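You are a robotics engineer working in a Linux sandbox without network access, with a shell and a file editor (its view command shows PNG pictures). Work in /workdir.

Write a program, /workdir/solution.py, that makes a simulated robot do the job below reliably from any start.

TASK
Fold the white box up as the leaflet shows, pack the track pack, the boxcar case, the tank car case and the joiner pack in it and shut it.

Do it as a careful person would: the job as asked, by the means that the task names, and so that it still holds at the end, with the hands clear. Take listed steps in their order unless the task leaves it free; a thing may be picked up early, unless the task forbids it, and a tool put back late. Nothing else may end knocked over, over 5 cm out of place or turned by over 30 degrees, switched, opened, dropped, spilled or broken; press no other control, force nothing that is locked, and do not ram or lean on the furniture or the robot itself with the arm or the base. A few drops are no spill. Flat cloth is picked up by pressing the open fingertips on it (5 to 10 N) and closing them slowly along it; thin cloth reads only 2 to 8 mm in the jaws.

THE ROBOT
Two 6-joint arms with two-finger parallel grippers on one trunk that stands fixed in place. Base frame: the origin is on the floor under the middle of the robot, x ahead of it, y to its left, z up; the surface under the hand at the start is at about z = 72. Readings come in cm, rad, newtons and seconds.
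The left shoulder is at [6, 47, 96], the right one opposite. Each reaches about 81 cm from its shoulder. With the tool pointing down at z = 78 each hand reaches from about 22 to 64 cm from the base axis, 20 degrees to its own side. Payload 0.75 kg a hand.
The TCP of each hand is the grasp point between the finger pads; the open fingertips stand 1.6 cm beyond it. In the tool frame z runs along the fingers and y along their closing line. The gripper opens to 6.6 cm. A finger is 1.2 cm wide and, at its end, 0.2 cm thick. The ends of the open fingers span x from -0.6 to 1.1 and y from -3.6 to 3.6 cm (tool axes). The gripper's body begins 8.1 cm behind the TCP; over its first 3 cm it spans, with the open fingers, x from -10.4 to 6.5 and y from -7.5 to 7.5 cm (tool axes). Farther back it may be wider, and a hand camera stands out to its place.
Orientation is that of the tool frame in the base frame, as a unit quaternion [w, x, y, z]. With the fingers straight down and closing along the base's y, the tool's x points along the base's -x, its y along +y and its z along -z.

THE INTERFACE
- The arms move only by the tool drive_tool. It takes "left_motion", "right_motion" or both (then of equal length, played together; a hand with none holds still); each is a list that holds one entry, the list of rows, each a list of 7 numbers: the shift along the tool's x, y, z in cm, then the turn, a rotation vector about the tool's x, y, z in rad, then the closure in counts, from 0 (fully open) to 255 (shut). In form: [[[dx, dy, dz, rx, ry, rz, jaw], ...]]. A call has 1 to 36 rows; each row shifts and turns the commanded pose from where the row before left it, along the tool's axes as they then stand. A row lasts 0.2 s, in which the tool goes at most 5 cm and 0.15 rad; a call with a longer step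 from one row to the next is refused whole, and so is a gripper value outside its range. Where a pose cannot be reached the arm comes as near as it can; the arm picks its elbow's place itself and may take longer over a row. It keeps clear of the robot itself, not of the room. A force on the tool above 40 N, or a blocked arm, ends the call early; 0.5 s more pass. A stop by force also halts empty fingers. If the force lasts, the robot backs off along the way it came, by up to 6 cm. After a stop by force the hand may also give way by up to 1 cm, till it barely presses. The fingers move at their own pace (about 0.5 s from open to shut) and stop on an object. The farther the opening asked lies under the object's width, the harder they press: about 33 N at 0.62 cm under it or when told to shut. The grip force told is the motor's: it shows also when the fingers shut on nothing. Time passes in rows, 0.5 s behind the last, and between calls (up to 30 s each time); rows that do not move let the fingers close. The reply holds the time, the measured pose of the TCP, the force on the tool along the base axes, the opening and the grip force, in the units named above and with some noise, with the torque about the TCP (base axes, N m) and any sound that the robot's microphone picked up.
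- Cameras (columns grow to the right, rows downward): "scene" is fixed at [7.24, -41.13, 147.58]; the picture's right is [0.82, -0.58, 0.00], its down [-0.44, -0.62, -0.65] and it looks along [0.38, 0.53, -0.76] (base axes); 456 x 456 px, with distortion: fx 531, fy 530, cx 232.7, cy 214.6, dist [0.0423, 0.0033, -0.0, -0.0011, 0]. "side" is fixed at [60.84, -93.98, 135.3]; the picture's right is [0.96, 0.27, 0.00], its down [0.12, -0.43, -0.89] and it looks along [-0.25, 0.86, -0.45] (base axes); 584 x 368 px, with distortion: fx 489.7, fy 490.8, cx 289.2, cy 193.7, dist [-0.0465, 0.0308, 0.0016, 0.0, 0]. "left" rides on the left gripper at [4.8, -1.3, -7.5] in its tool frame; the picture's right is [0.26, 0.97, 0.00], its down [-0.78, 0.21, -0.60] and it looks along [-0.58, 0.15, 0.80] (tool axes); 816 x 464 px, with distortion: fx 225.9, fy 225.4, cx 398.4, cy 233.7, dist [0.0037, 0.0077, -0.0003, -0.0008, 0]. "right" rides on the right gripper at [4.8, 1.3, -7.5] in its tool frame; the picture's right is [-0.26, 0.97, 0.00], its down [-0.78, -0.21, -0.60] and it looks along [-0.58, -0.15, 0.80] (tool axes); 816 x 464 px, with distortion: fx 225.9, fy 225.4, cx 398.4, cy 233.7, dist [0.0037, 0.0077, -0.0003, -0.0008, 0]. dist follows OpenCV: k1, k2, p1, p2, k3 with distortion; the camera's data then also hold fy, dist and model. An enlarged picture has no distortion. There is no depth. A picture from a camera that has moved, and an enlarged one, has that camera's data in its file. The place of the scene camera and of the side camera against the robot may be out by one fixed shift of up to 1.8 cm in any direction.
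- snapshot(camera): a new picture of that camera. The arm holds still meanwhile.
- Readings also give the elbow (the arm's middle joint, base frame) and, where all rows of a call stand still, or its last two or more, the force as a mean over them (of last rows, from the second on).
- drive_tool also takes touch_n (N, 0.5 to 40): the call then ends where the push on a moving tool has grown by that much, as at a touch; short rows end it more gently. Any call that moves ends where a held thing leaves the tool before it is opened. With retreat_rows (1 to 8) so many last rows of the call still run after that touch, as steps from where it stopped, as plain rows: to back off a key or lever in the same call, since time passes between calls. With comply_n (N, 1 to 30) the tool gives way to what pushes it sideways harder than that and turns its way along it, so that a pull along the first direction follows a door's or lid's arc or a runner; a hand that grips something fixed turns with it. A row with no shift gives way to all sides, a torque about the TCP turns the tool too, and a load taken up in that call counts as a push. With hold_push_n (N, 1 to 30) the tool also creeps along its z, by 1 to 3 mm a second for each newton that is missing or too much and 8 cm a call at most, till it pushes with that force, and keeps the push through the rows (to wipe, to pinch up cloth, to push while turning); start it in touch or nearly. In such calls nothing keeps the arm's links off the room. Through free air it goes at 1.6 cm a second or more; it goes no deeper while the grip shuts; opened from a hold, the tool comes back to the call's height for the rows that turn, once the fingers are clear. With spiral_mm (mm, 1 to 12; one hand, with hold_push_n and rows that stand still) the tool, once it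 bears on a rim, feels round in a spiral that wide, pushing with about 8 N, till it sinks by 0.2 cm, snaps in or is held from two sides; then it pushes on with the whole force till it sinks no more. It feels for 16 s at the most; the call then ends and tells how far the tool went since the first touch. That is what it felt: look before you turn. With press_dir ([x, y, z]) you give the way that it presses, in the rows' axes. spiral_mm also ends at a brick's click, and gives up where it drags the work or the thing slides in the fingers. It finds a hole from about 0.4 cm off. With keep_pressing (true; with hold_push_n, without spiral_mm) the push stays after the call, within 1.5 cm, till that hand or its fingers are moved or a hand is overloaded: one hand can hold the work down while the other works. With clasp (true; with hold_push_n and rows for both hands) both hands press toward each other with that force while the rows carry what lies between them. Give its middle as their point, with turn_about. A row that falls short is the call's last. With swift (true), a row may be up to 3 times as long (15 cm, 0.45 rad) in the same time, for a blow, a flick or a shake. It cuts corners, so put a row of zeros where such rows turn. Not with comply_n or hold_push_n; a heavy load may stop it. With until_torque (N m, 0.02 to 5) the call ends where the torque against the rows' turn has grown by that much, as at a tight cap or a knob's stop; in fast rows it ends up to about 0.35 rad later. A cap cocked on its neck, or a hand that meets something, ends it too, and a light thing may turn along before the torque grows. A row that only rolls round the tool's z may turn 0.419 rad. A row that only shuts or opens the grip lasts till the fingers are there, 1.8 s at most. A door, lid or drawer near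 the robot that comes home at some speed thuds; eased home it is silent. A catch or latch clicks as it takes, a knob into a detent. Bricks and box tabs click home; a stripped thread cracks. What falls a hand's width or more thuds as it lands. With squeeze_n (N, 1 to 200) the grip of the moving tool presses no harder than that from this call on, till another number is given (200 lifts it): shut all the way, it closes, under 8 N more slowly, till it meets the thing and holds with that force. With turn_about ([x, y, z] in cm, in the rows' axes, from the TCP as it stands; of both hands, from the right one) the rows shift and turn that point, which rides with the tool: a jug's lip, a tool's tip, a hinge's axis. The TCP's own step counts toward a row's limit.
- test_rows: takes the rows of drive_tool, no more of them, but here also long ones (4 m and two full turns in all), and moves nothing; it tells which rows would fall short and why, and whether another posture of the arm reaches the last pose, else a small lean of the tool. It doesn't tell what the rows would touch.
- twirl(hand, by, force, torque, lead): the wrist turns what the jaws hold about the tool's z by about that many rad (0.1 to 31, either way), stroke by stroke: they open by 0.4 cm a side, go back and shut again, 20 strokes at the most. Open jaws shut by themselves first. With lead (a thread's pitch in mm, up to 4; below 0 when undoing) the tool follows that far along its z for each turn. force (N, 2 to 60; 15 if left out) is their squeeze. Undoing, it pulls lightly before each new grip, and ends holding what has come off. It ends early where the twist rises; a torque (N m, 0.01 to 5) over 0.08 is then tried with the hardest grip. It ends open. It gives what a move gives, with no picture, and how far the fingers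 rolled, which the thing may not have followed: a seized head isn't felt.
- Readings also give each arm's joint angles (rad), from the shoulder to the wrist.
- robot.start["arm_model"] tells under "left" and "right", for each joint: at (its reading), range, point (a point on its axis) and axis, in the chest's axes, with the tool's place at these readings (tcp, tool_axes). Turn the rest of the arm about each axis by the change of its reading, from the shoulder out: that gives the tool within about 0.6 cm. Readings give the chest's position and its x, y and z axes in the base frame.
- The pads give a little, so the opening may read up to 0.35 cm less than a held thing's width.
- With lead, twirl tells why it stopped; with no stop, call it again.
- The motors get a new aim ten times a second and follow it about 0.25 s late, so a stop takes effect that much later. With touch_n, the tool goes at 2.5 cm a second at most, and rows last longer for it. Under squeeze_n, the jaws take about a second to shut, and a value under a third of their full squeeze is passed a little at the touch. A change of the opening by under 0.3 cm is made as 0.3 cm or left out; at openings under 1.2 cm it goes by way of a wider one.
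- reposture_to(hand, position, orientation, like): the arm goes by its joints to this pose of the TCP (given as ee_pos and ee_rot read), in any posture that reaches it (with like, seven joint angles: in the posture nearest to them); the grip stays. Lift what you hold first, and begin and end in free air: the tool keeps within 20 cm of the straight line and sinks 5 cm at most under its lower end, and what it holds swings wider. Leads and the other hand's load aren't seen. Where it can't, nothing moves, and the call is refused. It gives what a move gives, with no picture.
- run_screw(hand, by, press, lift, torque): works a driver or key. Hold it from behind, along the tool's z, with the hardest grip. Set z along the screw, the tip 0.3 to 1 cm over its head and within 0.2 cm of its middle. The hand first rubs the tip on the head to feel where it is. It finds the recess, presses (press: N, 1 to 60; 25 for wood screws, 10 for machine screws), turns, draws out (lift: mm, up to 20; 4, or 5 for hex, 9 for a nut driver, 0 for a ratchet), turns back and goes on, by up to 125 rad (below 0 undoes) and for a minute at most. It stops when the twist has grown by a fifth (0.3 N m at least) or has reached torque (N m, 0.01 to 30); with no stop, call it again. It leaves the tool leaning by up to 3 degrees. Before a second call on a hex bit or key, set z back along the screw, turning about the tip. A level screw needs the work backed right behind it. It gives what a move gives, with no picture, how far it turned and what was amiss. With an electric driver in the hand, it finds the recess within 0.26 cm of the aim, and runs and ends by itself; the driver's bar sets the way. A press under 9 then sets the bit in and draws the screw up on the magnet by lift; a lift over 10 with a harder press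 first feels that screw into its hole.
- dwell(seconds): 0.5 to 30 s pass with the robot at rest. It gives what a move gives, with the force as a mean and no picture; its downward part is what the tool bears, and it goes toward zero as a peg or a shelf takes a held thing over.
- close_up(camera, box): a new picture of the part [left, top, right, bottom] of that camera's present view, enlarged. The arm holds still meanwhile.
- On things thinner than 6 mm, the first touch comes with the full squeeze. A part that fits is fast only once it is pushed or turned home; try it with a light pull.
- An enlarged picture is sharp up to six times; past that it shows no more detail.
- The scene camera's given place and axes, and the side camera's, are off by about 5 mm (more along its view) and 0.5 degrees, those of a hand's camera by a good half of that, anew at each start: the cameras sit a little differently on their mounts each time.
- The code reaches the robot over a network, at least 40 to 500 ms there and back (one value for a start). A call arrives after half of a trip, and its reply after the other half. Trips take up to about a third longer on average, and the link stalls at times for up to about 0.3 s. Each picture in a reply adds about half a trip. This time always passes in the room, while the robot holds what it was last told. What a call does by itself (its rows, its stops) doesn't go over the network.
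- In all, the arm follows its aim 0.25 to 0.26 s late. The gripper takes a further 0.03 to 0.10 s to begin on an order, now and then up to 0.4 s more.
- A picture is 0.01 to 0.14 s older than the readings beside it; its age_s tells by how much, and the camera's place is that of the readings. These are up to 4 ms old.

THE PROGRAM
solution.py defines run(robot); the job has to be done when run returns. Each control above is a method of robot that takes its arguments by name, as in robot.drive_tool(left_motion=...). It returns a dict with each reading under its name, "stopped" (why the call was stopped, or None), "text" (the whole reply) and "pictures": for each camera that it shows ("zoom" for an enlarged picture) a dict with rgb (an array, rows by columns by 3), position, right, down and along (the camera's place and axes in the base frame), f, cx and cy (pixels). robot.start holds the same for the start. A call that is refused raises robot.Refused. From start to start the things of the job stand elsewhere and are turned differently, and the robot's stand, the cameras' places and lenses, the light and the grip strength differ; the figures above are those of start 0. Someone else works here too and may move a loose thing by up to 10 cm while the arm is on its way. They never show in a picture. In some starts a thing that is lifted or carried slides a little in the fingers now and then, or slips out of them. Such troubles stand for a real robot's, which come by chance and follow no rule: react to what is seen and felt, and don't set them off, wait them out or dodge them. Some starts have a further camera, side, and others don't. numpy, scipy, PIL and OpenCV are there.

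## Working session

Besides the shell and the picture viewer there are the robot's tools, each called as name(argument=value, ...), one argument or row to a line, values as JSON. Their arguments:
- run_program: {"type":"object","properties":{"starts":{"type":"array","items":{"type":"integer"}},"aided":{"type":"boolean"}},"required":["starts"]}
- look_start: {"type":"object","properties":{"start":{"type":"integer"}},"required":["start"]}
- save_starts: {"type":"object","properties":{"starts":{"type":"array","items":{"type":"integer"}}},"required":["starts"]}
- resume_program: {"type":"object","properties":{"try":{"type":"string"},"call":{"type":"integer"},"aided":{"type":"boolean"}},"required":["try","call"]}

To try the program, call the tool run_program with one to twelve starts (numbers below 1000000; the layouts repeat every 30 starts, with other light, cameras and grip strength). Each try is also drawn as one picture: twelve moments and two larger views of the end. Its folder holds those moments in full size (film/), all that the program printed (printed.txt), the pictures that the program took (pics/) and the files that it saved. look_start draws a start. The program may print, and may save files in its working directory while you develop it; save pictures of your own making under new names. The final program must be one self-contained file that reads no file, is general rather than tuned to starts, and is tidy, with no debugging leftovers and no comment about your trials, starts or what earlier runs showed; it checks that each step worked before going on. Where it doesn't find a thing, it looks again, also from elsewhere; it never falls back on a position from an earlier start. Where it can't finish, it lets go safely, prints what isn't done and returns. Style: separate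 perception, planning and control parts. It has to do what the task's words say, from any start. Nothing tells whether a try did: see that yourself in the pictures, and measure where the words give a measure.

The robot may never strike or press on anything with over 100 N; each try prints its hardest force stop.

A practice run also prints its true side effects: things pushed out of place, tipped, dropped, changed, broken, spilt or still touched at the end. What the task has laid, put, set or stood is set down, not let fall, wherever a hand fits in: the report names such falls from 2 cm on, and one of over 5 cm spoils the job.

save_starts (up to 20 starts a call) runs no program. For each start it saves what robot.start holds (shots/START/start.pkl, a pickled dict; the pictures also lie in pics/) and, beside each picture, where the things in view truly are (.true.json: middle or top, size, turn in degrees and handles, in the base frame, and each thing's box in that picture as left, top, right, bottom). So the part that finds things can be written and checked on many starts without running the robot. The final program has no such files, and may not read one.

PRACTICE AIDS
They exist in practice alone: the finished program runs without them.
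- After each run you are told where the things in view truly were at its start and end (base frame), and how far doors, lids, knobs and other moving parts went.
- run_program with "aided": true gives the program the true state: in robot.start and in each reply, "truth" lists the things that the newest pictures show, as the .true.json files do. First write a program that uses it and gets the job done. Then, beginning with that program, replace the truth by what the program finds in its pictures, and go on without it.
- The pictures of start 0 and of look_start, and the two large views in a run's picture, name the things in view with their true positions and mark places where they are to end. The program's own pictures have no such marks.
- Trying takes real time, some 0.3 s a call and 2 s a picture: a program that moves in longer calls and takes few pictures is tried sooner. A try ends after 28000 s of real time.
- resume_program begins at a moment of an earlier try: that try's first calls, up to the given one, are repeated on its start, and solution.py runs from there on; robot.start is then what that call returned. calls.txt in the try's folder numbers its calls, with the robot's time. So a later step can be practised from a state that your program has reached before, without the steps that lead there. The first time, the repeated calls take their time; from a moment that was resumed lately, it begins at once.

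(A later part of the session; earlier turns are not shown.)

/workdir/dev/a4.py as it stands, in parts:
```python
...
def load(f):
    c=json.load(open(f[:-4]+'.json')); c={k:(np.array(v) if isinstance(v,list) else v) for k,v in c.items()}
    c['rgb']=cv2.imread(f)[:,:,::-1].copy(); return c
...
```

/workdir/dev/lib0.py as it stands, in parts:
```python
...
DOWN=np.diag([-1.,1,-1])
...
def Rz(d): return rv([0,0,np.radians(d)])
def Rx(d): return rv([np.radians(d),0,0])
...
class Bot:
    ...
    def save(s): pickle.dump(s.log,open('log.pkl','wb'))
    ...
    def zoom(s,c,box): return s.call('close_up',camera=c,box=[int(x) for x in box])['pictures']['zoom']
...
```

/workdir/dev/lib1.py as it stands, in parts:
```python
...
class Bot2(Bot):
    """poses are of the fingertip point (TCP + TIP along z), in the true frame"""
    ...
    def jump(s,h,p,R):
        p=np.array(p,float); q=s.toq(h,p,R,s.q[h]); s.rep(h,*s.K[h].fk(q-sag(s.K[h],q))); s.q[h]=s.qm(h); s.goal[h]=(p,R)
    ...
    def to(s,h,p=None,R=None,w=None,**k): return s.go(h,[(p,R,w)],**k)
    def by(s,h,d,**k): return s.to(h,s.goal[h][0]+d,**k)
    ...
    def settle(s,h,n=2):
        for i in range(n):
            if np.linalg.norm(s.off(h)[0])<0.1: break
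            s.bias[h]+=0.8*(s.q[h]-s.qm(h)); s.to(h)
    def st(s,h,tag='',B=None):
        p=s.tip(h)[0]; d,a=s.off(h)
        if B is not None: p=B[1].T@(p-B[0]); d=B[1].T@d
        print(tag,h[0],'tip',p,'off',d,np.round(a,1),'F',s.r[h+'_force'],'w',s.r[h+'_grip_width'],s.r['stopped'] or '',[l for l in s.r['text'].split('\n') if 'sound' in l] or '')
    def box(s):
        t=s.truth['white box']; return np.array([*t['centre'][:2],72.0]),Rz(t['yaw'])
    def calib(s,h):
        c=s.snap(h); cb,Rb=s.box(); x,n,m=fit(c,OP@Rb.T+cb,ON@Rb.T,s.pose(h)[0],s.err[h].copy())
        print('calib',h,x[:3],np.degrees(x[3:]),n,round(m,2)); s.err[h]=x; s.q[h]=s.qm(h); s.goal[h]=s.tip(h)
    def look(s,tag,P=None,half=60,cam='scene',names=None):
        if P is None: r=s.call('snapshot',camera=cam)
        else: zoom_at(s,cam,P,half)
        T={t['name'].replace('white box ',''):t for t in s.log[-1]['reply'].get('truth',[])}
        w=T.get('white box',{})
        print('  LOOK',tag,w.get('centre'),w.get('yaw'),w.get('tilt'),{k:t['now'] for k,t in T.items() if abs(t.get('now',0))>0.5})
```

View /workdir/pics/t.png

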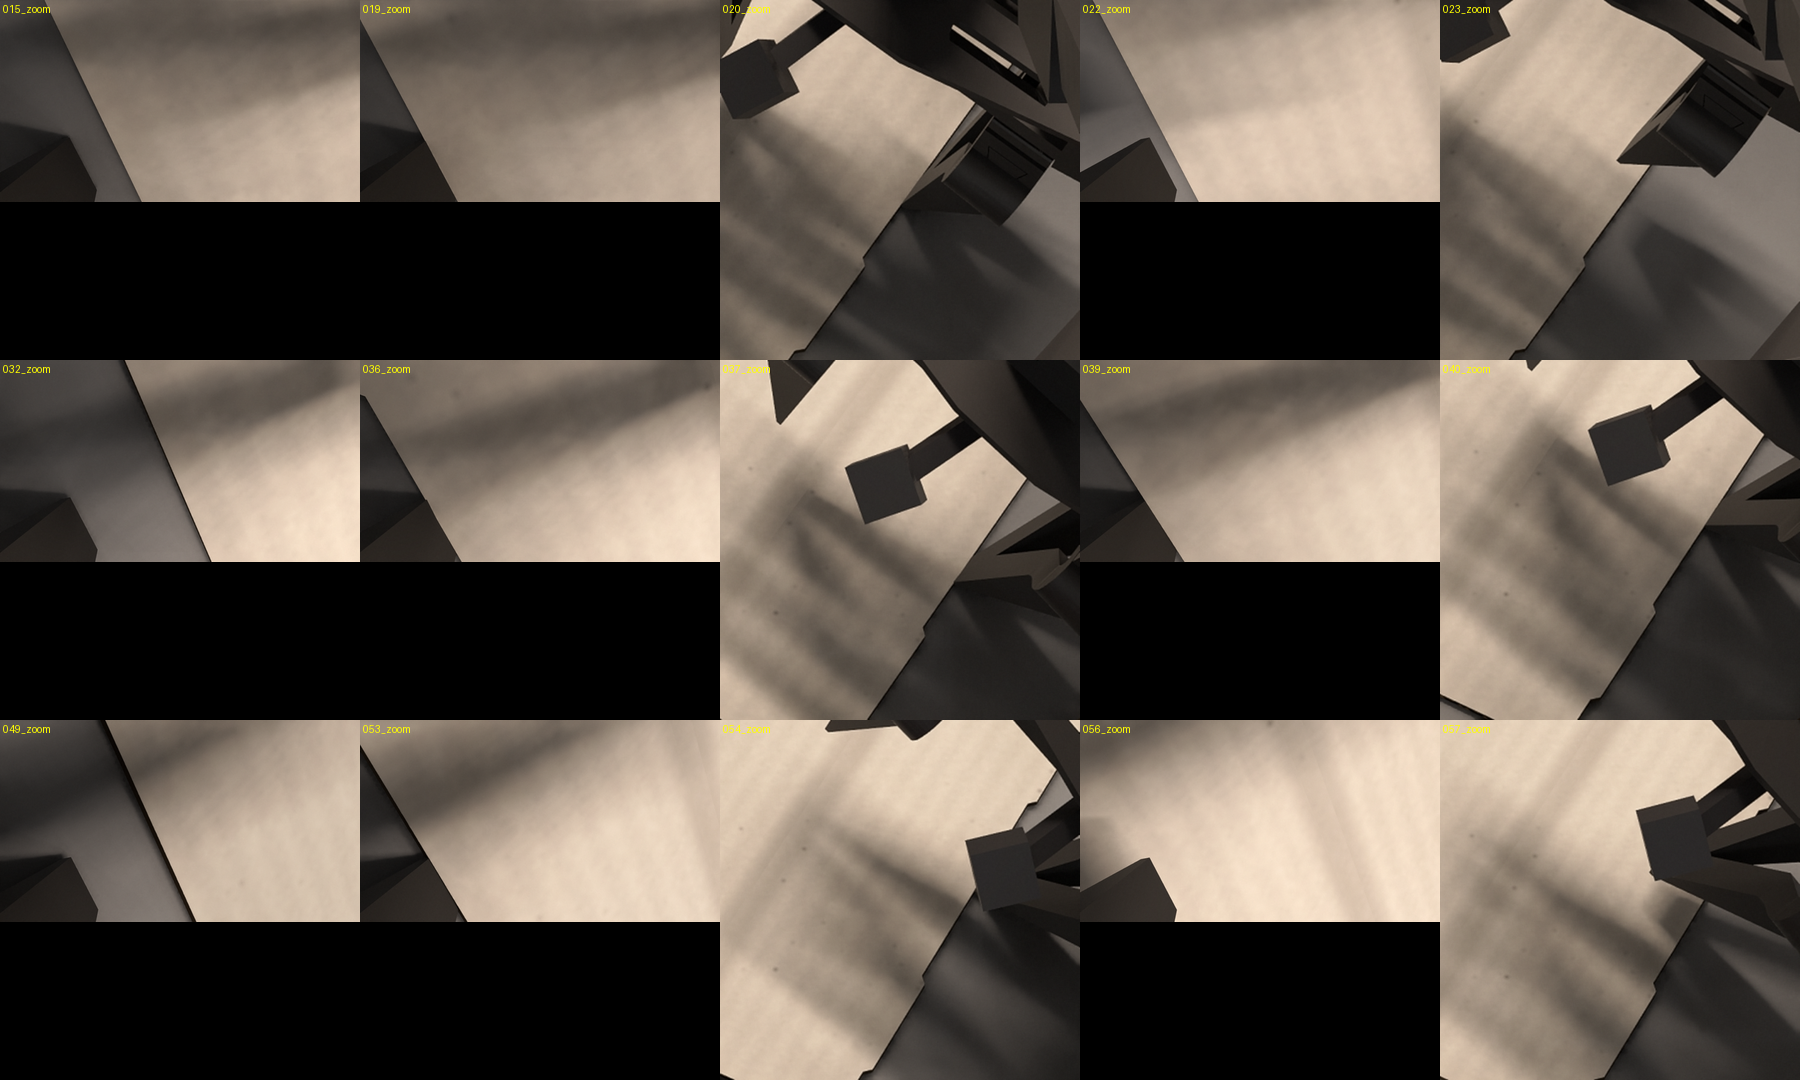

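```bash
cd /workdir && ls -la . dev tools runs && cat dev/lib0.py dev/lib1.py
```

```text
.:
total 52
drwxr-xr-x  8 agent agent  4096 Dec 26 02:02 .
drwxr-xr-x 22 root  root   4096 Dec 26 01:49 ..
drwxr-xr-x  2 agent agent  4096 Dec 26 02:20 dev
drwxr-xr-x  2 agent agent  4096 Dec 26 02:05 pics
drwxr-xr-x 14 agent agent  4096 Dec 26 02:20 runs
drwxr-xr-x 32 agent agent  4096 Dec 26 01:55 shots
-rw-r--r--  1 agent agent 12677 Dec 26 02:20 solution.py
drwxr-xr-x  3 agent agent  4096 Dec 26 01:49 start0
drwxr-xr-x  2 agent agent  4096 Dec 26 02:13 tools

dev:
total 116
drwxr-xr-x 2 agent agent  4096 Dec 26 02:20 .
drwxr-xr-x 8 agent agent  4096 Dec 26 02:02 ..
-rw-r--r-- 1 agent agent   869 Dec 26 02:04 a1.py
-rw-r--r-- 1 agent agent   932 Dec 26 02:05 a2.py
-rw-r--r-- 1 agent agent  1031 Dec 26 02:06 a3.py
-rw-r--r-- 1 agent agent  3634 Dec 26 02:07 a4.py
-rw-r--r-- 1 agent agent  1418 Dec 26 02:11 a5.py
-rw-r--r-- 1 agent agent  1365 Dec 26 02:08 box0.py
-rw-r--r-- 1 agent agent  1009 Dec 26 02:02 e1.py
-rw-r--r-- 1 agent agent   714 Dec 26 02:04 e2.py
-rw-r--r-- 1 agent agent   855 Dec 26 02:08 e3.py
-rw-r--r-- 1 agent agent  1333 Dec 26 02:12 e4.py
-rw-r--r-- 1 agent agent  1151 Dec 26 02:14 e5.py
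-rw-r--r-- 1 agent agent  1103 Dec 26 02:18 e6.py
-rw-r--r-- 1 agent agent  1249 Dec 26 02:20 e7.py
-rw-r--r-- 1 agent agent 35282 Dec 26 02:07 err6.pkl
-rw-r--r-- 1 agent agent  2002 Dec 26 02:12 fit0.py
-rw-r--r-- 1 agent agent  1124 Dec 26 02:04 kin0.py
-rw-r--r-- 1 agent agent  3503 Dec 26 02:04 lib0.py
-rw-r--r-- 1 agent agent  3434 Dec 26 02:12 lib1.py
-rwxr-xr-x 1 agent agent    95 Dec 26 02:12 mk.sh

runs:
total 56
drwxr-xr-x 14 agent agent 4096 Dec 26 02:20 .
drwxr-xr-x  8 agent agent 4096 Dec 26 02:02 ..
drwxr-xr-x  4 agent agent 4096 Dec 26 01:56 003_start0
drwxr-xr-x  4 agent agent 4096 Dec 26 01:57 004_start15
drwxr-xr-x  4 agent agent 4096 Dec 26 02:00 005_start0
drwxr-xr-x  4 agent agent 4096 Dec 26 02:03 006_start0
drwxr-xr-x  4 agent agent 4096 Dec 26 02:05 007_start25
drwxr-xr-x  4 agent agent 4096 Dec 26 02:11 008_start13
drwxr-xr-x  4 agent agent 4096 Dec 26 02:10 008_start16
drwxr-xr-x  4 agent agent 4096 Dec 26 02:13 009_start15
drwxr-xr-x  4 agent agent 4096 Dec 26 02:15 010_start10
drwxr-xr-x  4 agent agent 4096 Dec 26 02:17 011_start15
drwxr-xr-x  4 agent agent 4096 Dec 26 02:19 012_start15
drwxr-xr-x  4 agent agent 4096 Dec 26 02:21 013_start15

tools:
total 20
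drwxr-xr-x 2 agent agent 4096 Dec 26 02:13 .
drwxr-xr-x 8 agent agent 4096 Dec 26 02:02 ..
-rwxr-xr-x 1 agent agent  240 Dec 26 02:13 last.sh
-rw-r--r-- 1 agent agent  685 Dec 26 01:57 mont.py
-rw-r--r-- 1 agent agent  293 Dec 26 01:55 truth.py
import numpy as np, pickle, time
from scipy.spatial.transform import Rotation as Rot
np.set_printoptions(precision=2,suppress=True,linewidth=200)
DOWN=np.diag([-1.,1,-1])
def rv(v): return Rot.from_rotvec(v).as_matrix()
def lg(R): return Rot.from_matrix(R).as_rotvec()
def Rz(d): return rv([0,0,np.radians(d)])
def Rx(d): return rv([np.radians(d),0,0])
def Ry(d): return rv([0,np.radians(d),0])
def q2R(q): return Rot.from_quat([q[1],q[2],q[3],q[0]]).as_matrix()
def R2q(R):
    q=Rot.from_matrix(R).as_quat(); return [float(q[3]),float(q[0]),float(q[1]),float(q[2])]
def counts(w): return float(np.clip(255*(1-w/6.59),0,255))
class Bot:
    def __init__(s,robot):
        s.robot=robot; s.r=robot.start; s.log=[]; s.truth={}
        s.cmd={h:s.pose(h) for h in('left','right')}
        s.jaw={h:counts(s.r[h+'_grip_width']) for h in('left','right')}
        s.note(robot.start)
    def note(s,r):
        for t in r.get('truth') or []: s.truth[t['name'].replace('white box ','')]=t
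    def pose(s,h): return np.array(s.r[h+'_ee_pos']),q2R(s.r[h+'_ee_rot'])
    def call(s,name,**k):
        r=getattr(s.robot,name)(**k)
        if 't' in r: s.r=r
        s.note(r)
        s.log.append(dict(name=name,args=k,reply={a:b for a,b in r.items() if a!='pictures'},cmd=dict(s.cmd),pics={c:{a:b for a,b in p.items() if a!='rgb'} for c,p in r.get('pictures',{}).items()}))
        return r
    def save(s): pickle.dump(s.log,open('log.pkl','wb'))
    def rep(s,h,p,R):
        s.cmd[h]=(np.array(p,float),R)
        return s.call('reposture_to',hand=h,position=[float(x) for x in p],orientation=R2q(R))
    def rows(s,h,pts,step,ang):
        p0,R0=s.cmd[h]; out=[]
        for p,R,j in pts:
            w=lg(R0.T@R); n=max(1,int(np.ceil(max(np.linalg.norm(p-p0)/step,np.linalg.norm(w)/ang))))
            for i in range(n):
                Ri=R0@rv(w*i/n)
                out.append([*map(float,Ri.T@(p-p0)/n),*map(float,w/n),float(j)])
            p0,R0=p,R
        s.cmd[h]=(p0,R0); s.jaw[h]=j
        return out
    def path(s,h,pts,step=3,ang=0.12,**k):
        rows=s.rows(h,pts,step,ang)
        for i in range(0,len(rows),36):
            r=s.call('drive_tool',**{h+'_motion':[rows[i:i+36]]},**k)
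            if r['stopped']:
                print('STOP',h,r['stopped']); s.cmd[h]=s.pose(h); break
        return r
    def move(s,h,p=None,R=None,jaw=None,**k):
        return s.path(h,[(s.cmd[h][0] if p is None else np.array(p,float),s.cmd[h][1] if R is None else R,s.jaw[h] if jaw is None else jaw)],**k)
    def show(s,h,tag=''):
        p,R=s.pose(h); c,Rc=s.cmd[h]
        print(tag,'t',s.r['t'],h,p,'err',p-c,np.degrees(lg(R@Rc.T)),'F',s.r[h+'_force'],'w',s.r[h+'_grip_width'],s.r['stopped'] or '',s.r.get('sound','') )
    def snap(s,c): return s.call('snapshot',camera=c)['pictures'][c]
    def zoom(s,c,box): return s.call('close_up',camera=c,box=[int(x) for x in box])['pictures']['zoom']
def project(c,P):
    d=np.asarray(P,float)-c['position']; z=d@c['along']; x=d@c['right']/z; y=d@c['down']/z
    if 'dist' in c:
        k1,k2,p1,p2,k3=c['dist']; r2=x*x+y*y; g=1+r2*(k1+r2*(k2+r2*k3))
        x,y=x*g+2*p1*x*y+p2*(r2+2*x*x),y*g+p1*(r2+2*y*y)+2*p2*x*y
    return np.stack([c['cx']+c['f']*x,c['cy']+c.get('fy',c['f'])*y],-1)
def zoom_at(b,cam,P,half):
    c=b.robot.start['pictures'][cam] if cam in('scene','side') else b.snap(cam)
    u,v=project(c,P); H,W=c['rgb'].shape[:2]; hu=half*W/H
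    u=np.clip(u,hu,W-hu); v=np.clip(v,half,H-half)
    return b.zoom(cam,[u-hu,v-half,u+hu,v+half])
FRIC=np.array([3,12,10,3,3,6])*1e-3
TIP=1.6
def sag(K,q):
    p,R,P,A=K.fk(q,True); g=np.array([0,0,-1.])
    up,fore,tool=(P[2]-P[1])/30,(P[4]-P[2])/30,R[:,2]
    arms=[0*up,18*up+6*fore+3*tool,11*fore+1*tool,7*tool,6*tool,0*up]
    return np.array([np.cross(d,g)@a for d,a in zip(arms,A)])*1e-3
class Bot2(Bot):
    """poses are of the fingertip point (TCP + TIP along z), in the true frame"""
    def __init__(s,robot):
        super().__init__(robot); s.K={h:Kin(robot.start['arm_model'][h]) for h in s.cmd}
        s.q={h:s.qm(h) for h in s.cmd}; s.lead={h:np.zeros(6) for h in s.cmd}; s.bias={h:np.zeros(6) for h in s.cmd}
        s.err={h:np.zeros(6) for h in s.cmd}; s.w={h:6.59 for h in s.cmd}
        s.goal={h:s.tip(h) for h in s.cmd}
    def qm(s,h):
        q=np.array(s.r[h+'_joint angles'])[Kin.J]; return s.K[h].ik(*s.pose(h),q)[0]
    def tip(s,h):
        p,R=s.pose(h); e=s.err[h]; R=rv(e[3:])@R; return p+e[:3]+TIP*R[:,2],R
    def toq(s,h,p,R,q):
        e=s.err[h]; q,er=s.K[h].ik(p-TIP*R[:,2]-e[:3],rv(-e[3:])@R,q)
        if er>0.05: print('UNREACHABLE',h,p,er)
        return q
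    def jump(s,h,p,R):
        p=np.array(p,float); q=s.toq(h,p,R,s.q[h]); s.rep(h,*s.K[h].fk(q-sag(s.K[h],q))); s.q[h]=s.qm(h); s.goal[h]=(p,R)
    def plan(s,h,pts,step,ang):
        K=s.K[h]; p0,R0=s.goal[h]; out=[]; q=s.q[h]
        for p,R,w in pts:
            p=p0 if p is None else np.array(p,float); R=R0 if R is None else R; w0=s.w[h]; w=w0 if w is None else w
            d=lg(R0.T@R); n=max(1,int(np.ceil(max(np.linalg.norm(p-p0)/step,np.linalg.norm(d)/ang)-1e-6)))
            for i in range(1,n+1):
                q2=s.toq(h,p0+(p-p0)*i/n,R0@rv(d*i/n),q)
                s.lead[h]=np.clip(s.lead[h]+3*(q2-q),-FRIC,FRIC); q=q2
                out.append((*K.fk(q-sag(K,q)+s.lead[h]+s.bias[h]),counts(w0+(w-w0)*i/n)))
            p0,R0=p,R; s.w[h]=w
        s.goal[h]=(p0,R0); s.q[h]=q
        return out
    def go(s,h,pts,step=3,ang=0.1,**k): return s.path(h,s.plan(h,pts,step,ang),4.9,0.149,**k)
    def to(s,h,p=None,R=None,w=None,**k): return s.go(h,[(p,R,w)],**k)
    def by(s,h,d,**k): return s.to(h,s.goal[h][0]+d,**k)
    def off(s,h):
        p,R=s.tip(h); return p-s.goal[h][0],np.degrees(lg(R@s.goal[h][1].T))
    def settle(s,h,n=2):
        for i in range(n):
            if np.linalg.norm(s.off(h)[0])<0.1: break
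            s.bias[h]+=0.8*(s.q[h]-s.qm(h)); s.to(h)
    def st(s,h,tag='',B=None):
        p=s.tip(h)[0]; d,a=s.off(h)
        if B is not None: p=B[1].T@(p-B[0]); d=B[1].T@d
        print(tag,h[0],'tip',p,'off',d,np.round(a,1),'F',s.r[h+'_force'],'w',s.r[h+'_grip_width'],s.r['stopped'] or '',[l for l in s.r['text'].split('\n') if 'sound' in l] or '')
    def box(s):
        t=s.truth['white box']; return np.array([*t['centre'][:2],72.0]),Rz(t['yaw'])
    def calib(s,h):
        c=s.snap(h); cb,Rb=s.box(); x,n,m=fit(c,OP@Rb.T+cb,ON@Rb.T,s.pose(h)[0],s.err[h].copy())
        print('calib',h,x[:3],np.degrees(x[3:]),n,round(m,2)); s.err[h]=x; s.q[h]=s.qm(h); s.goal[h]=s.tip(h)
    def look(s,tag,P=None,half=60,cam='scene',names=None):
        if P is None: r=s.call('snapshot',camera=cam)
        else: zoom_at(s,cam,P,half)
        T={t['name'].replace('white box ',''):t for t in s.log[-1]['reply'].get('truth',[])}
        w=T.get('white box',{})
        print('  LOOK',tag,w.get('centre'),w.get('yaw'),w.get('tilt'),{k:t['now'] for k,t in T.items() if abs(t.get('now',0))>0.5})
```

```bash
cd /workdir && cat dev/kin0.py dev/box0.py dev/fit0.py dev/e7.py dev/mk.sh tools/last.sh
```

```text
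class Kin:
    J=[0,1,3,4,5,6]
    def __init__(s,m,chest=(0,0,96)):
        s.at=np.array(m['at'])[s.J]; s.P=np.array(m['point'])[s.J]+chest; s.A=np.array(m['axis'],float)[s.J]
        s.A/=np.linalg.norm(s.A,axis=1)[:,None]
        s.p=np.array(m['tcp'])+chest; U,_,V=np.linalg.svd(np.array(m['tool_axes']).T); s.R=U@V
        s.rng=np.array(m['range'])[s.J]
    def fk(s,q,full=False):
        R=np.eye(3); t=np.zeros(3); P=[];A=[]
        for i in range(6):
            P.append(R@s.P[i]+t); A.append(R@s.A[i])
            Ri=rv(s.A[i]*(q[i]-s.at[i])); t=t+R@(s.P[i]-Ri@s.P[i]); R=R@Ri
        p=R@s.p+t
        if full: return p,R@s.R,np.array(P),np.array(A)
        return p,R@s.R
    def jac(s,q):
        p,R,P,A=s.fk(q,True)
        return np.vstack([np.cross(A,p-P).T,A.T])
    def ik(s,p,R,q):
        q=np.array(q,float)
        for i in range(40):
            p0,R0=s.fk(q); e=np.r_[p-p0,20*lg(R@R0.T)]
            if np.linalg.norm(e)<1e-4: break
            J=s.jac(q); J[3:]*=20
            dq=np.linalg.solve(J.T@J+0.05*np.eye(6),J.T@e); q+=dq*min(1,0.4/np.abs(dq).max())
        return q,np.linalg.norm(e)
import cv2
from scipy import ndimage
CARD=0.16
def mirror(poly): return [(-u,v) for u,v in poly]
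def sym(half): return half+mirror(half)[::-1]
WING=[(8.8,14.1),(9.8,14.4),(10.7,15.0),(12.0,16.5),(13.45,19.0),(13.45,27.85),(8.95,29.6),(8.8,29.6)]
FEAR=[(9.37,-8.22),(14.2,-8.22),(14.2,-12.3),(13.2,-14.3),(9.37,-14.3)]
BEAR=[(9.37,8.22),(14.2,8.22),(14.2,12.0),(13.2,13.9),(9.37,13.9)]
SIDE=[(9.1,-8.22),(14.35,-8.22),(14.35,8.22),(9.1,8.22)]
# name: parent, pivot (u,v), axis (u,v), outline
PANELS={
 'floor':(None,None,None,sym([(9.1,-8.45),(9.1,8.45)])),
 'rside':('floor',(9.1,0),(0,-1),SIDE),
 'lside':('floor',(-9.1,0),(0,1),mirror(SIDE)),
 'rfear':('rside',(0,-8.22),(-1,0),FEAR),
 'lfear':('lside',(0,-8.22),(-1,0),mirror(FEAR)),
 'rbear':('rside',(0,8.22),(1,0),BEAR),
 'lbear':('lside',(0,8.22),(1,0),mirror(BEAR)),
 'front':('floor',(0,-8.45),(-1,0),sym([(9.22,-8.45),(9.22,-13.65)])),
 'top':('front',(0,-13.65),(-1,0),sym([(8.93,-13.65),(8.93,-14.13)])),
 'inner':('top',(0,-14.13),(-1,0),sym([(8.9,-14.13),(8.6,-19.28),(6.8,-19.28),(6.6,-19.47),(3.5,-19.47),(3.3,-19.28)])),
 'back':('floor',(0,8.45),(1,0),sym([(9.22,8.45),(9.22,13.69)])),
 'lid':('back',(0,13.69),(1,0),sym([(8.8,13.69),(8.8,30.0)])),
 'rwing':('lid',(8.8,0),(0,-1),WING),
 'lwing':('lid',(-8.8,0),(0,1),mirror(WING)),
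 'tuck':('lid',(0,30.0),(1,0),sym([(8.55,30.0),(7.3,34.6)])),
}
from scipy.optimize import least_squares
def outline():
    pts=[];nrm=[]
    polys=[np.array(p[3],np.float32) for p in PANELS.values()]
    for poly in polys:
        for a,b in zip(poly,np.roll(poly,-1,0)):
            L=np.linalg.norm(b-a); n=np.array([b[1]-a[1],a[0]-b[0]])/L
            for s in np.arange(0.4,L-0.3,0.6):
                p=a+(b-a)*s/L
                ins=[any(cv2.pointPolygonTest(q,tuple(map(float,p+k*n*0.7)),False)>0 for q in polys) for k in(1,-1)]
                if ins[0]!=ins[1]: pts.append([*p,0.13]); nrm.append([*(n if ins[1] else -n),0])
    return np.array(pts),np.array(nrm)
OP,ON=outline()
def moved(c,x,about):
    R=rv(x[3:]); d=dict(c); d['position']=about+R@(c['position']-about)+x[:3]
    for k in('right','down','along'): d[k]=R@c[k]
    return d
def fit(c,P,N,about,x=None,reach=(30,20,12,8,4,3,3)):
    g=np.log(cv2.GaussianBlur(c['rgb'].astype(np.float32),(0,0),0.8).mean(2)+5)
    H,W=g.shape; x=np.zeros(6) if x is None else x
    for r in reach:
        d=moved(c,x,about); ok=(P-d['position'])@d['along']>3
        p=project(d,P); T=np.cross(N,[0,0,1]); t=project(d,P+0.05*T)-p; n=np.stack([t[:,1],-t[:,0]],1); n/=np.linalg.norm(n,axis=1)[:,None]
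        n*=np.sign(((project(d,P+0.05*N)-p)*n).sum(1))[:,None]
        ok&=(p[:,0]>3)&(p[:,0]<W-4)&(p[:,1]>3)&(p[:,1]<H-4)
        s=np.arange(-r-2,r+2.1,0.5); q=p[:,None]+s[None,:,None]*n[:,None]
        v=ndimage.map_coordinates(g,[q[...,1],q[...,0]],order=1,mode='nearest')
        gr=(v[:,:-4]-v[:,4:])*(v[:,4:]>np.log(55)); k=gr.argmax(1); i=np.arange(len(k)); ok&=(gr[i,k]>0.1)&(k>0)&(k<gr.shape[1]-1)
        k=np.clip(k,1,gr.shape[1]-2); a,b,e=gr[i,k-1],gr[i,k],gr[i,k+1]; off=s[2:-2][k]+0.25*(a-e)/np.minimum(a-2*b+e,-1e-6)
        tgt=(p+off[:,None]*n)[ok]
        f=lambda x: np.r_[((project(moved(c,x,about),P[ok])-tgt)*n[ok]).sum(1),x[:3]/1,x[3:]/0.06]
        x=least_squares(f,x,loss='cauchy',f_scale=max(0.5,r/5),x_scale=[1,1,1,.05,.05,.05]).x
    return x,ok.sum(),np.median(np.abs(f(x)))
def run(robot):
    b=Bot2(robot)
    try:
        B=b.box(); W=lambda u,v,z: B[0]+B[1]@[u,v,z]; Rb=B[1]
        b.jump('left',W(0,14,24),Rb@DOWN); b.calib('left')
        b.jump('right',W(0,-20,12),Rb@Rx(25)@DOWN); b.calib('right')
        RL=Rb@Rz(-90)@DOWN
        b.to('left',W(0,5,3),RL); b.settle('left'); b.to('left',W(0,5,-0.9),step=1); b.st('left','press',B)
        b.by('left',Rb@[0,4,0],step=1); b.st('left','slid',B)
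        for th,dp in ((12,1.5),(25,1.5),(40,1.5)):
            b.look('before'); B=b.box(); Rb=B[1]
            R=Rb@Rx(th)@DOWN; k=-3.3*R[:,1]
            F=lambda u,v,z: W(u,v,z)-k
            b.to('right',F(0,-20.2,2),R); b.settle('right')
            b.to('right',F(0,-20.2,-dp),step=0.5); b.st('right','down %d'%th,B)
            b.zoom('right',[300,160,420,228])
            for d in (2.5,1):
                b.by('left',Rb@[0,-d,0],step=0.3); b.st('left','push',B); b.st('right','   ',B)
            b.zoom('right',[300,160,420,228]); b.look('in',W(0,-18,1),25)
            b.to('right',F(0,-19.5,0.8),step=0.5); b.st('right','up',B); b.zoom('right',[300,160,420,228]); b.look('up',W(0,-18,1),25)
            b.by('left',Rb@[0,3.5,0],step=0.5)
            b.to('right',F(0,-21,2),step=0.5)
    finally: b.save()
#!/bin/bash
cd /workdir/dev; cat lib0.py kin0.py box0.py fit0.py lib1.py "$@" > ../solution.py
#!/bin/bash
# last.sh cols width skip pattern  -> montage of pictures of the newest run
cd /workdir; d=${RUN:-$(ls -dt runs/* | head -1)}
python3 tools/mont.py pics/t.png $1 $2 $(ls $d/pics/*${4}.png | grep -v /000_ | sed -n "${3:-1,\$}p")
```

```bash
cd /workdir && cat tools/truth.py tools/mont.py dev/e6.py && python3 -c "
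import json,glob
t=json.load(open(glob.glob('shots/15/pics/*scene*.true.json')[0]))
print(json.dumps(t)[:5000])
"; ls shots/15/pics
```

```text
import json,glob,pickle,os
def truth(s):
    d={}
    for f in glob.glob(f'/workdir/shots/{s}/pics/*.true.json'):
        for t in json.load(open(f))['things']:
            d.setdefault(t['name'],t)
    return d
def start(s):
    return pickle.load(open(f'/workdir/shots/{s}/start.pkl','rb'))
import sys,glob
from PIL import Image, ImageDraw
def mont(files,out,cols=4,w=450,label=True):
    ims=[Image.open(f).convert('RGB') for f in files]
    ims=[i.resize((w,int(i.height*w/i.width)),Image.LANCZOS) for i in ims]
    rows=(len(ims)+cols-1)//cols
    hs=[max(i.height for i in ims[r*cols:(r+1)*cols]) for r in range(rows)]
    W=Image.new('RGB',(w*cols,sum(hs)))
    for k,(i,f) in enumerate(zip(ims,files)):
        x,y=(k%cols)*w,sum(hs[:k//cols])
        W.paste(i,(x,y))
        if label: ImageDraw.Draw(W).text((x+3,y+3),f.split('/')[-1][:-4],fill=(255,255,0))
    W.save(out)
if __name__=='__main__':
    mont(sys.argv[4:],sys.argv[1],int(sys.argv[2]),int(sys.argv[3]))
def run(robot):
    b=Bot2(robot)
    try:
        B=b.box(); W=lambda u,v,z: B[0]+B[1]@[u,v,z]; Rb=B[1]
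        b.jump('right',[35,-35,100],DOWN)
        b.jump('left',W(0,14,24),Rb@DOWN); b.calib('left')
        for th,sq in ((1.5,8),(0.5,8),(-0.5,15)):
            b.look('before'); B=b.box(); Rb=B[1]
            R=Rb@Ry(th)@Rz(-90)@DOWN
            b.to('left',W(11.5,2,3),R,6.59); b.settle('left'); b.st('left','above',B)
            b.to('left',W(11.3,2,-0.8),step=0.7); b.st('left','down',B)
            b.zoom('left',[280,110,540,260])
            b.to('left',w=4.5,squeeze_n=sq); b.to('left'); b.st('left','squeezed',B); print(b.r['left_finger_force'])
            b.zoom('left',[280,110,540,260]); b.look('sq',W(12,2,2),35)
            w=b.r['left_grip_width']; p=b.goal['left'][0]; piv=p-Rb[:,0]*w/2
            for a in (8,20):
                Q=Rb@Ry(-a)@Rb.T
                b.to('left',piv+Q@(p-piv),Q@R,ang=0.03); b.st('left','roll',B); b.look('roll',W(12,2,2),35)
            b.zoom('left',[280,110,540,260])
            b.to('left',w=6.59); b.by('left',[0,0,5])
    finally: b.save()
{"time_s": 0.0, "things": [{"name": "white box", "centre": [36.1, 13.2, 72.1], "size": [18.2, 16.9, 0.2], "yaw": 12.0, "tilt": 0, "foot_top_z": [72.0, 72.2], "box": [136, 153, 250, 248]}, {"name": "track pack", "centre": [42.5, -18.4, 73.5], "size": [11.5, 3.2, 1.8], "yaw": -91.0, "tilt": 0, "foot_top_z": [72.6, 74.4], "box": [302, 244, 360, 298]}, {"name": "white box inside", "top": [36.1, 13.4, 72.2], "size": [15.6, 13.6], "yaw": 12.0}, {"name": "boxcar case", "centre": [28.5, -17.6, 73.6], "size": [7.8, 3.8, 2.1], "yaw": -90.0, "tilt": 0, "foot_top_z": [72.6, 74.7], "box": [256, 294, 302, 341]}, {"name": "tank car case", "centre": [35.5, -18.0, 73.6], "size": [7.8, 3.8, 2.1], "yaw": -97.0, "tilt": 0, "foot_top_z": [72.6, 74.7], "box": [283, 270, 328, 316]}, {"name": "joiner pack", "centre":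 [49.4, -18.8, 73.6], "size": [5.2, 3.6, 2.0], "yaw": -99.0, "tilt": 0, "foot_top_z": [72.6, 74.6], "box": [338, 232, 371, 265]}, {"name": "packing board", "centre": [39.0, -18.2, 72.3], "size": [15.0, 28.0, 0.6], "yaw": -93.0, "tilt": 0, "foot_top_z": [72.0, 72.6], "box": [237, 217, 394, 363]}, {"name": "white box front wall", "centre": [38.4, 2.4, 72.1], "moves": "turns", "axis": [-0.98, -0.2, 0.0], "pivot": [37.8, 5.0, 72.1], "now": -0.0, "shut_open": [90.0, 0.0], "box": [202, 186, 272, 261]}, {"name": "white box left side", "centre": [24.6, 10.9, 72.1], "moves": "turns", "axis": [-0.2, 0.98, 0.0], "pivot": [27.2, 11.4, 72.1], "now": -0.0, "shut_open": [90.0, 0.0], "box": [121, 210, 201, 267]}, {"name": "white box wall top", "centre": [38.9, -0.4, 72.1], "moves": "turns", "axis": [-0.98, -0.2, 0.0], "pivot": [38.9, -0.1, 72.1], "now": -0.0, "shut_open": [90.0, 0.0], "box": [225, 198, 272, 261]}, {"name": "white box left front ear", "centre": [26.9, 0.0, 72.1], "handles": [[28.4, -2.1, 72.1]], "moves": "turns", "axis": [-0.98, -0.2, 0.0], "pivot": [26.3, 2.8, 72.1], "now": -0.0, "shut_open": [90.0, 0.0], "box": [187, 248, 226, 278]}, {"name": "white box back wall", "centre": [33.8, 24.1, 72.1], "moves": "turns", "axis": [0.98, 0.2, 0.0], "pivot": [34.4, 21.5, 72.1], "now": -0.0, "shut_open": [90.0, 0.0], "box": [116, 143, 187, 209]}, {"name": "white box right side", "centre": [47.6, 15.6, 72.1], "moves": "turns", "axis": [0.2, -0.98, 0.0], "pivot": [45.0, 15.1, 72.1], "now": -0.0, "shut_open": [90.0, 0.0], "box": [188, 139, 261, 185]}, {"name": "white box inner wall", "centre": [39.5, -3.1, 72.1], "handles": [[39.9, -4.9, 72.1]], "moves": "turns", "axis": [-0.98, -0.2, 0.0], "pivot": [39.0, -0.6, 72.1], "now": 0.0, "shut_open": [90.0, 0.0], "box": [227, 199, 292, 273]},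 {"name": "white box left back ear", "centre": [22.4, 21.6, 72.1], "handles": [[23.0, 23.9, 72.1]], "moves": "turns", "axis": [0.98, 0.2, 0.0], "pivot": [22.9, 18.9, 72.1], "now": 0.0, "shut_open": [90.0, 0.0], "box": [104, 198, 136, 226]}, {"name": "white box right front ear", "centre": [49.8, 4.7, 72.1], "handles": [[49.8, 2.4, 72.1]], "moves": "turns", "axis": [-0.98, -0.2, 0.0], "pivot": [49.3, 7.6, 72.1], "now": -0.0, "shut_open": [90.0, 0.0], "box": [250, 170, 283, 198]}]}
000_left.json
000_left.png
000_left.true.json
000_right.json
000_right.png
000_right.true.json
000_scene.json
000_scene.png
000_scene.true.json
000_side.json
000_side.png
000_side.true.json
```

```bash
cd /workdir && python3 tools/mont.py pics/t.png 4 480 $(ls shots/*/pics/*side.png | head -12)
```

```text
(no output)
```

View /workdir/pics/t.png

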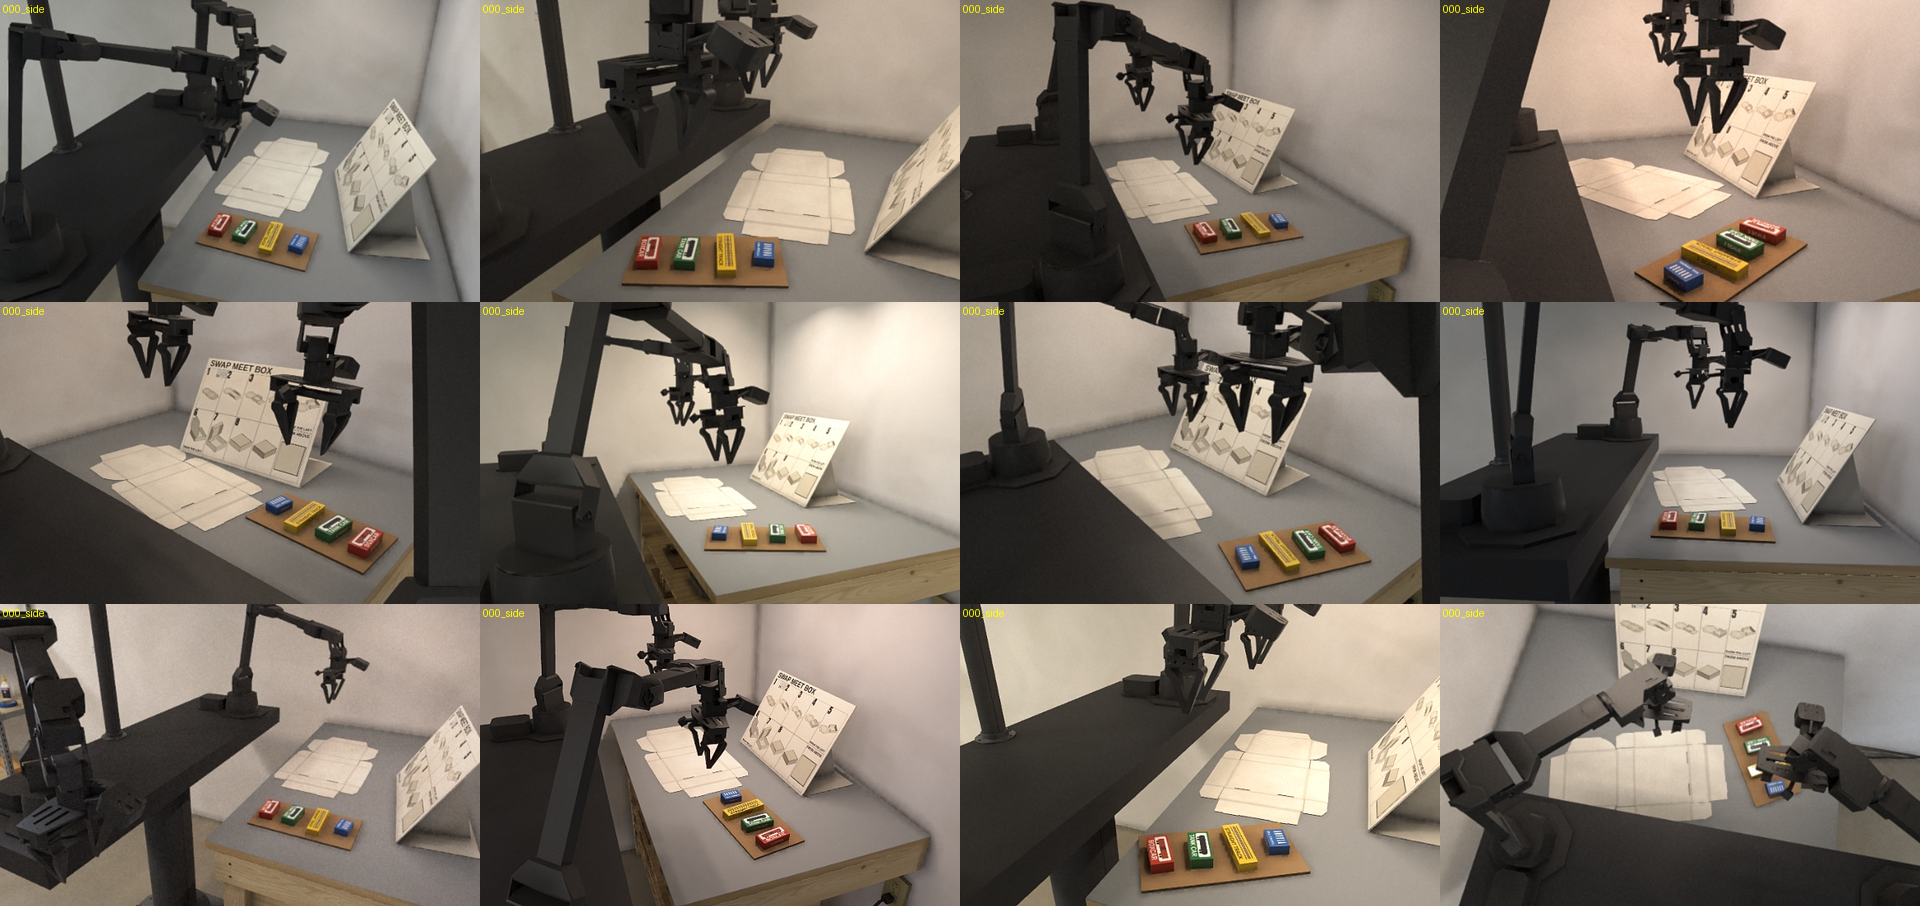

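```bash
cd /workdir && cat > dev/e8.py <<'EOF'
def run(robot):
    b=Bot2(robot)
    try:
        B=b.box(); W=lambda u,v,z: B[0]+B[1]@[u,v,z]; Rb=B[1]
        b.jump('left',W(0,14,20),Rb@DOWN); b.calib('left')
        b.jump('right',W(0,-20,12),Rb@Rx(10)@DOWN); b.calib('right')
        RL=Rb@Rz(-90)@DOWN
        b.to('left',W(0,20,3),RL); b.settle('left'); b.to('left',W(0,20,-1.0),step=1); b.st('left','press',B)
        b.by('left',Rb@[0,5,0],step=1); b.st('left','slid',B)
        for th,sq,sp in ((6,3,1.5),(6,6,1.5),(6,3,0.3),(15,3,1.5),(6,1.5,1.5),(6,12,3)):
            b.look('before'); B=b.box(); Rb=B[1]
            R=Rb@Rx(th)@DOWN; k=-3.3*R[:,1]
            F=lambda u,v,z: W(u,v,z)-k
            b.to('right',F(0,-20.0,2),R,6.59); b.settle('right')
            b.to('right',F(0,-20.0,-0.5),step=0.7); b.st('right','down %s'%[th,sq,sp],B)
            b.by('left',Rb@[0,-2.2,0],step=0.6); b.st('left','push',B)
            b.w['right']=0; b.to('right',squeeze_n=sq); b.st('right','sq',B)
            b.by('right',[0,0,2.5],step=sp); b.st('right','up',B); b.look('up',W(0,-18,1),35)
            b.zoom('right',[300,140,500,250])
            b.w['right']=6.59; b.to('right'); b.by('left',Rb@[0,2.2,0],step=1)
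    finally: b.save()
EOF
dev/mk.sh e8.py
```

```text
(no output)
```

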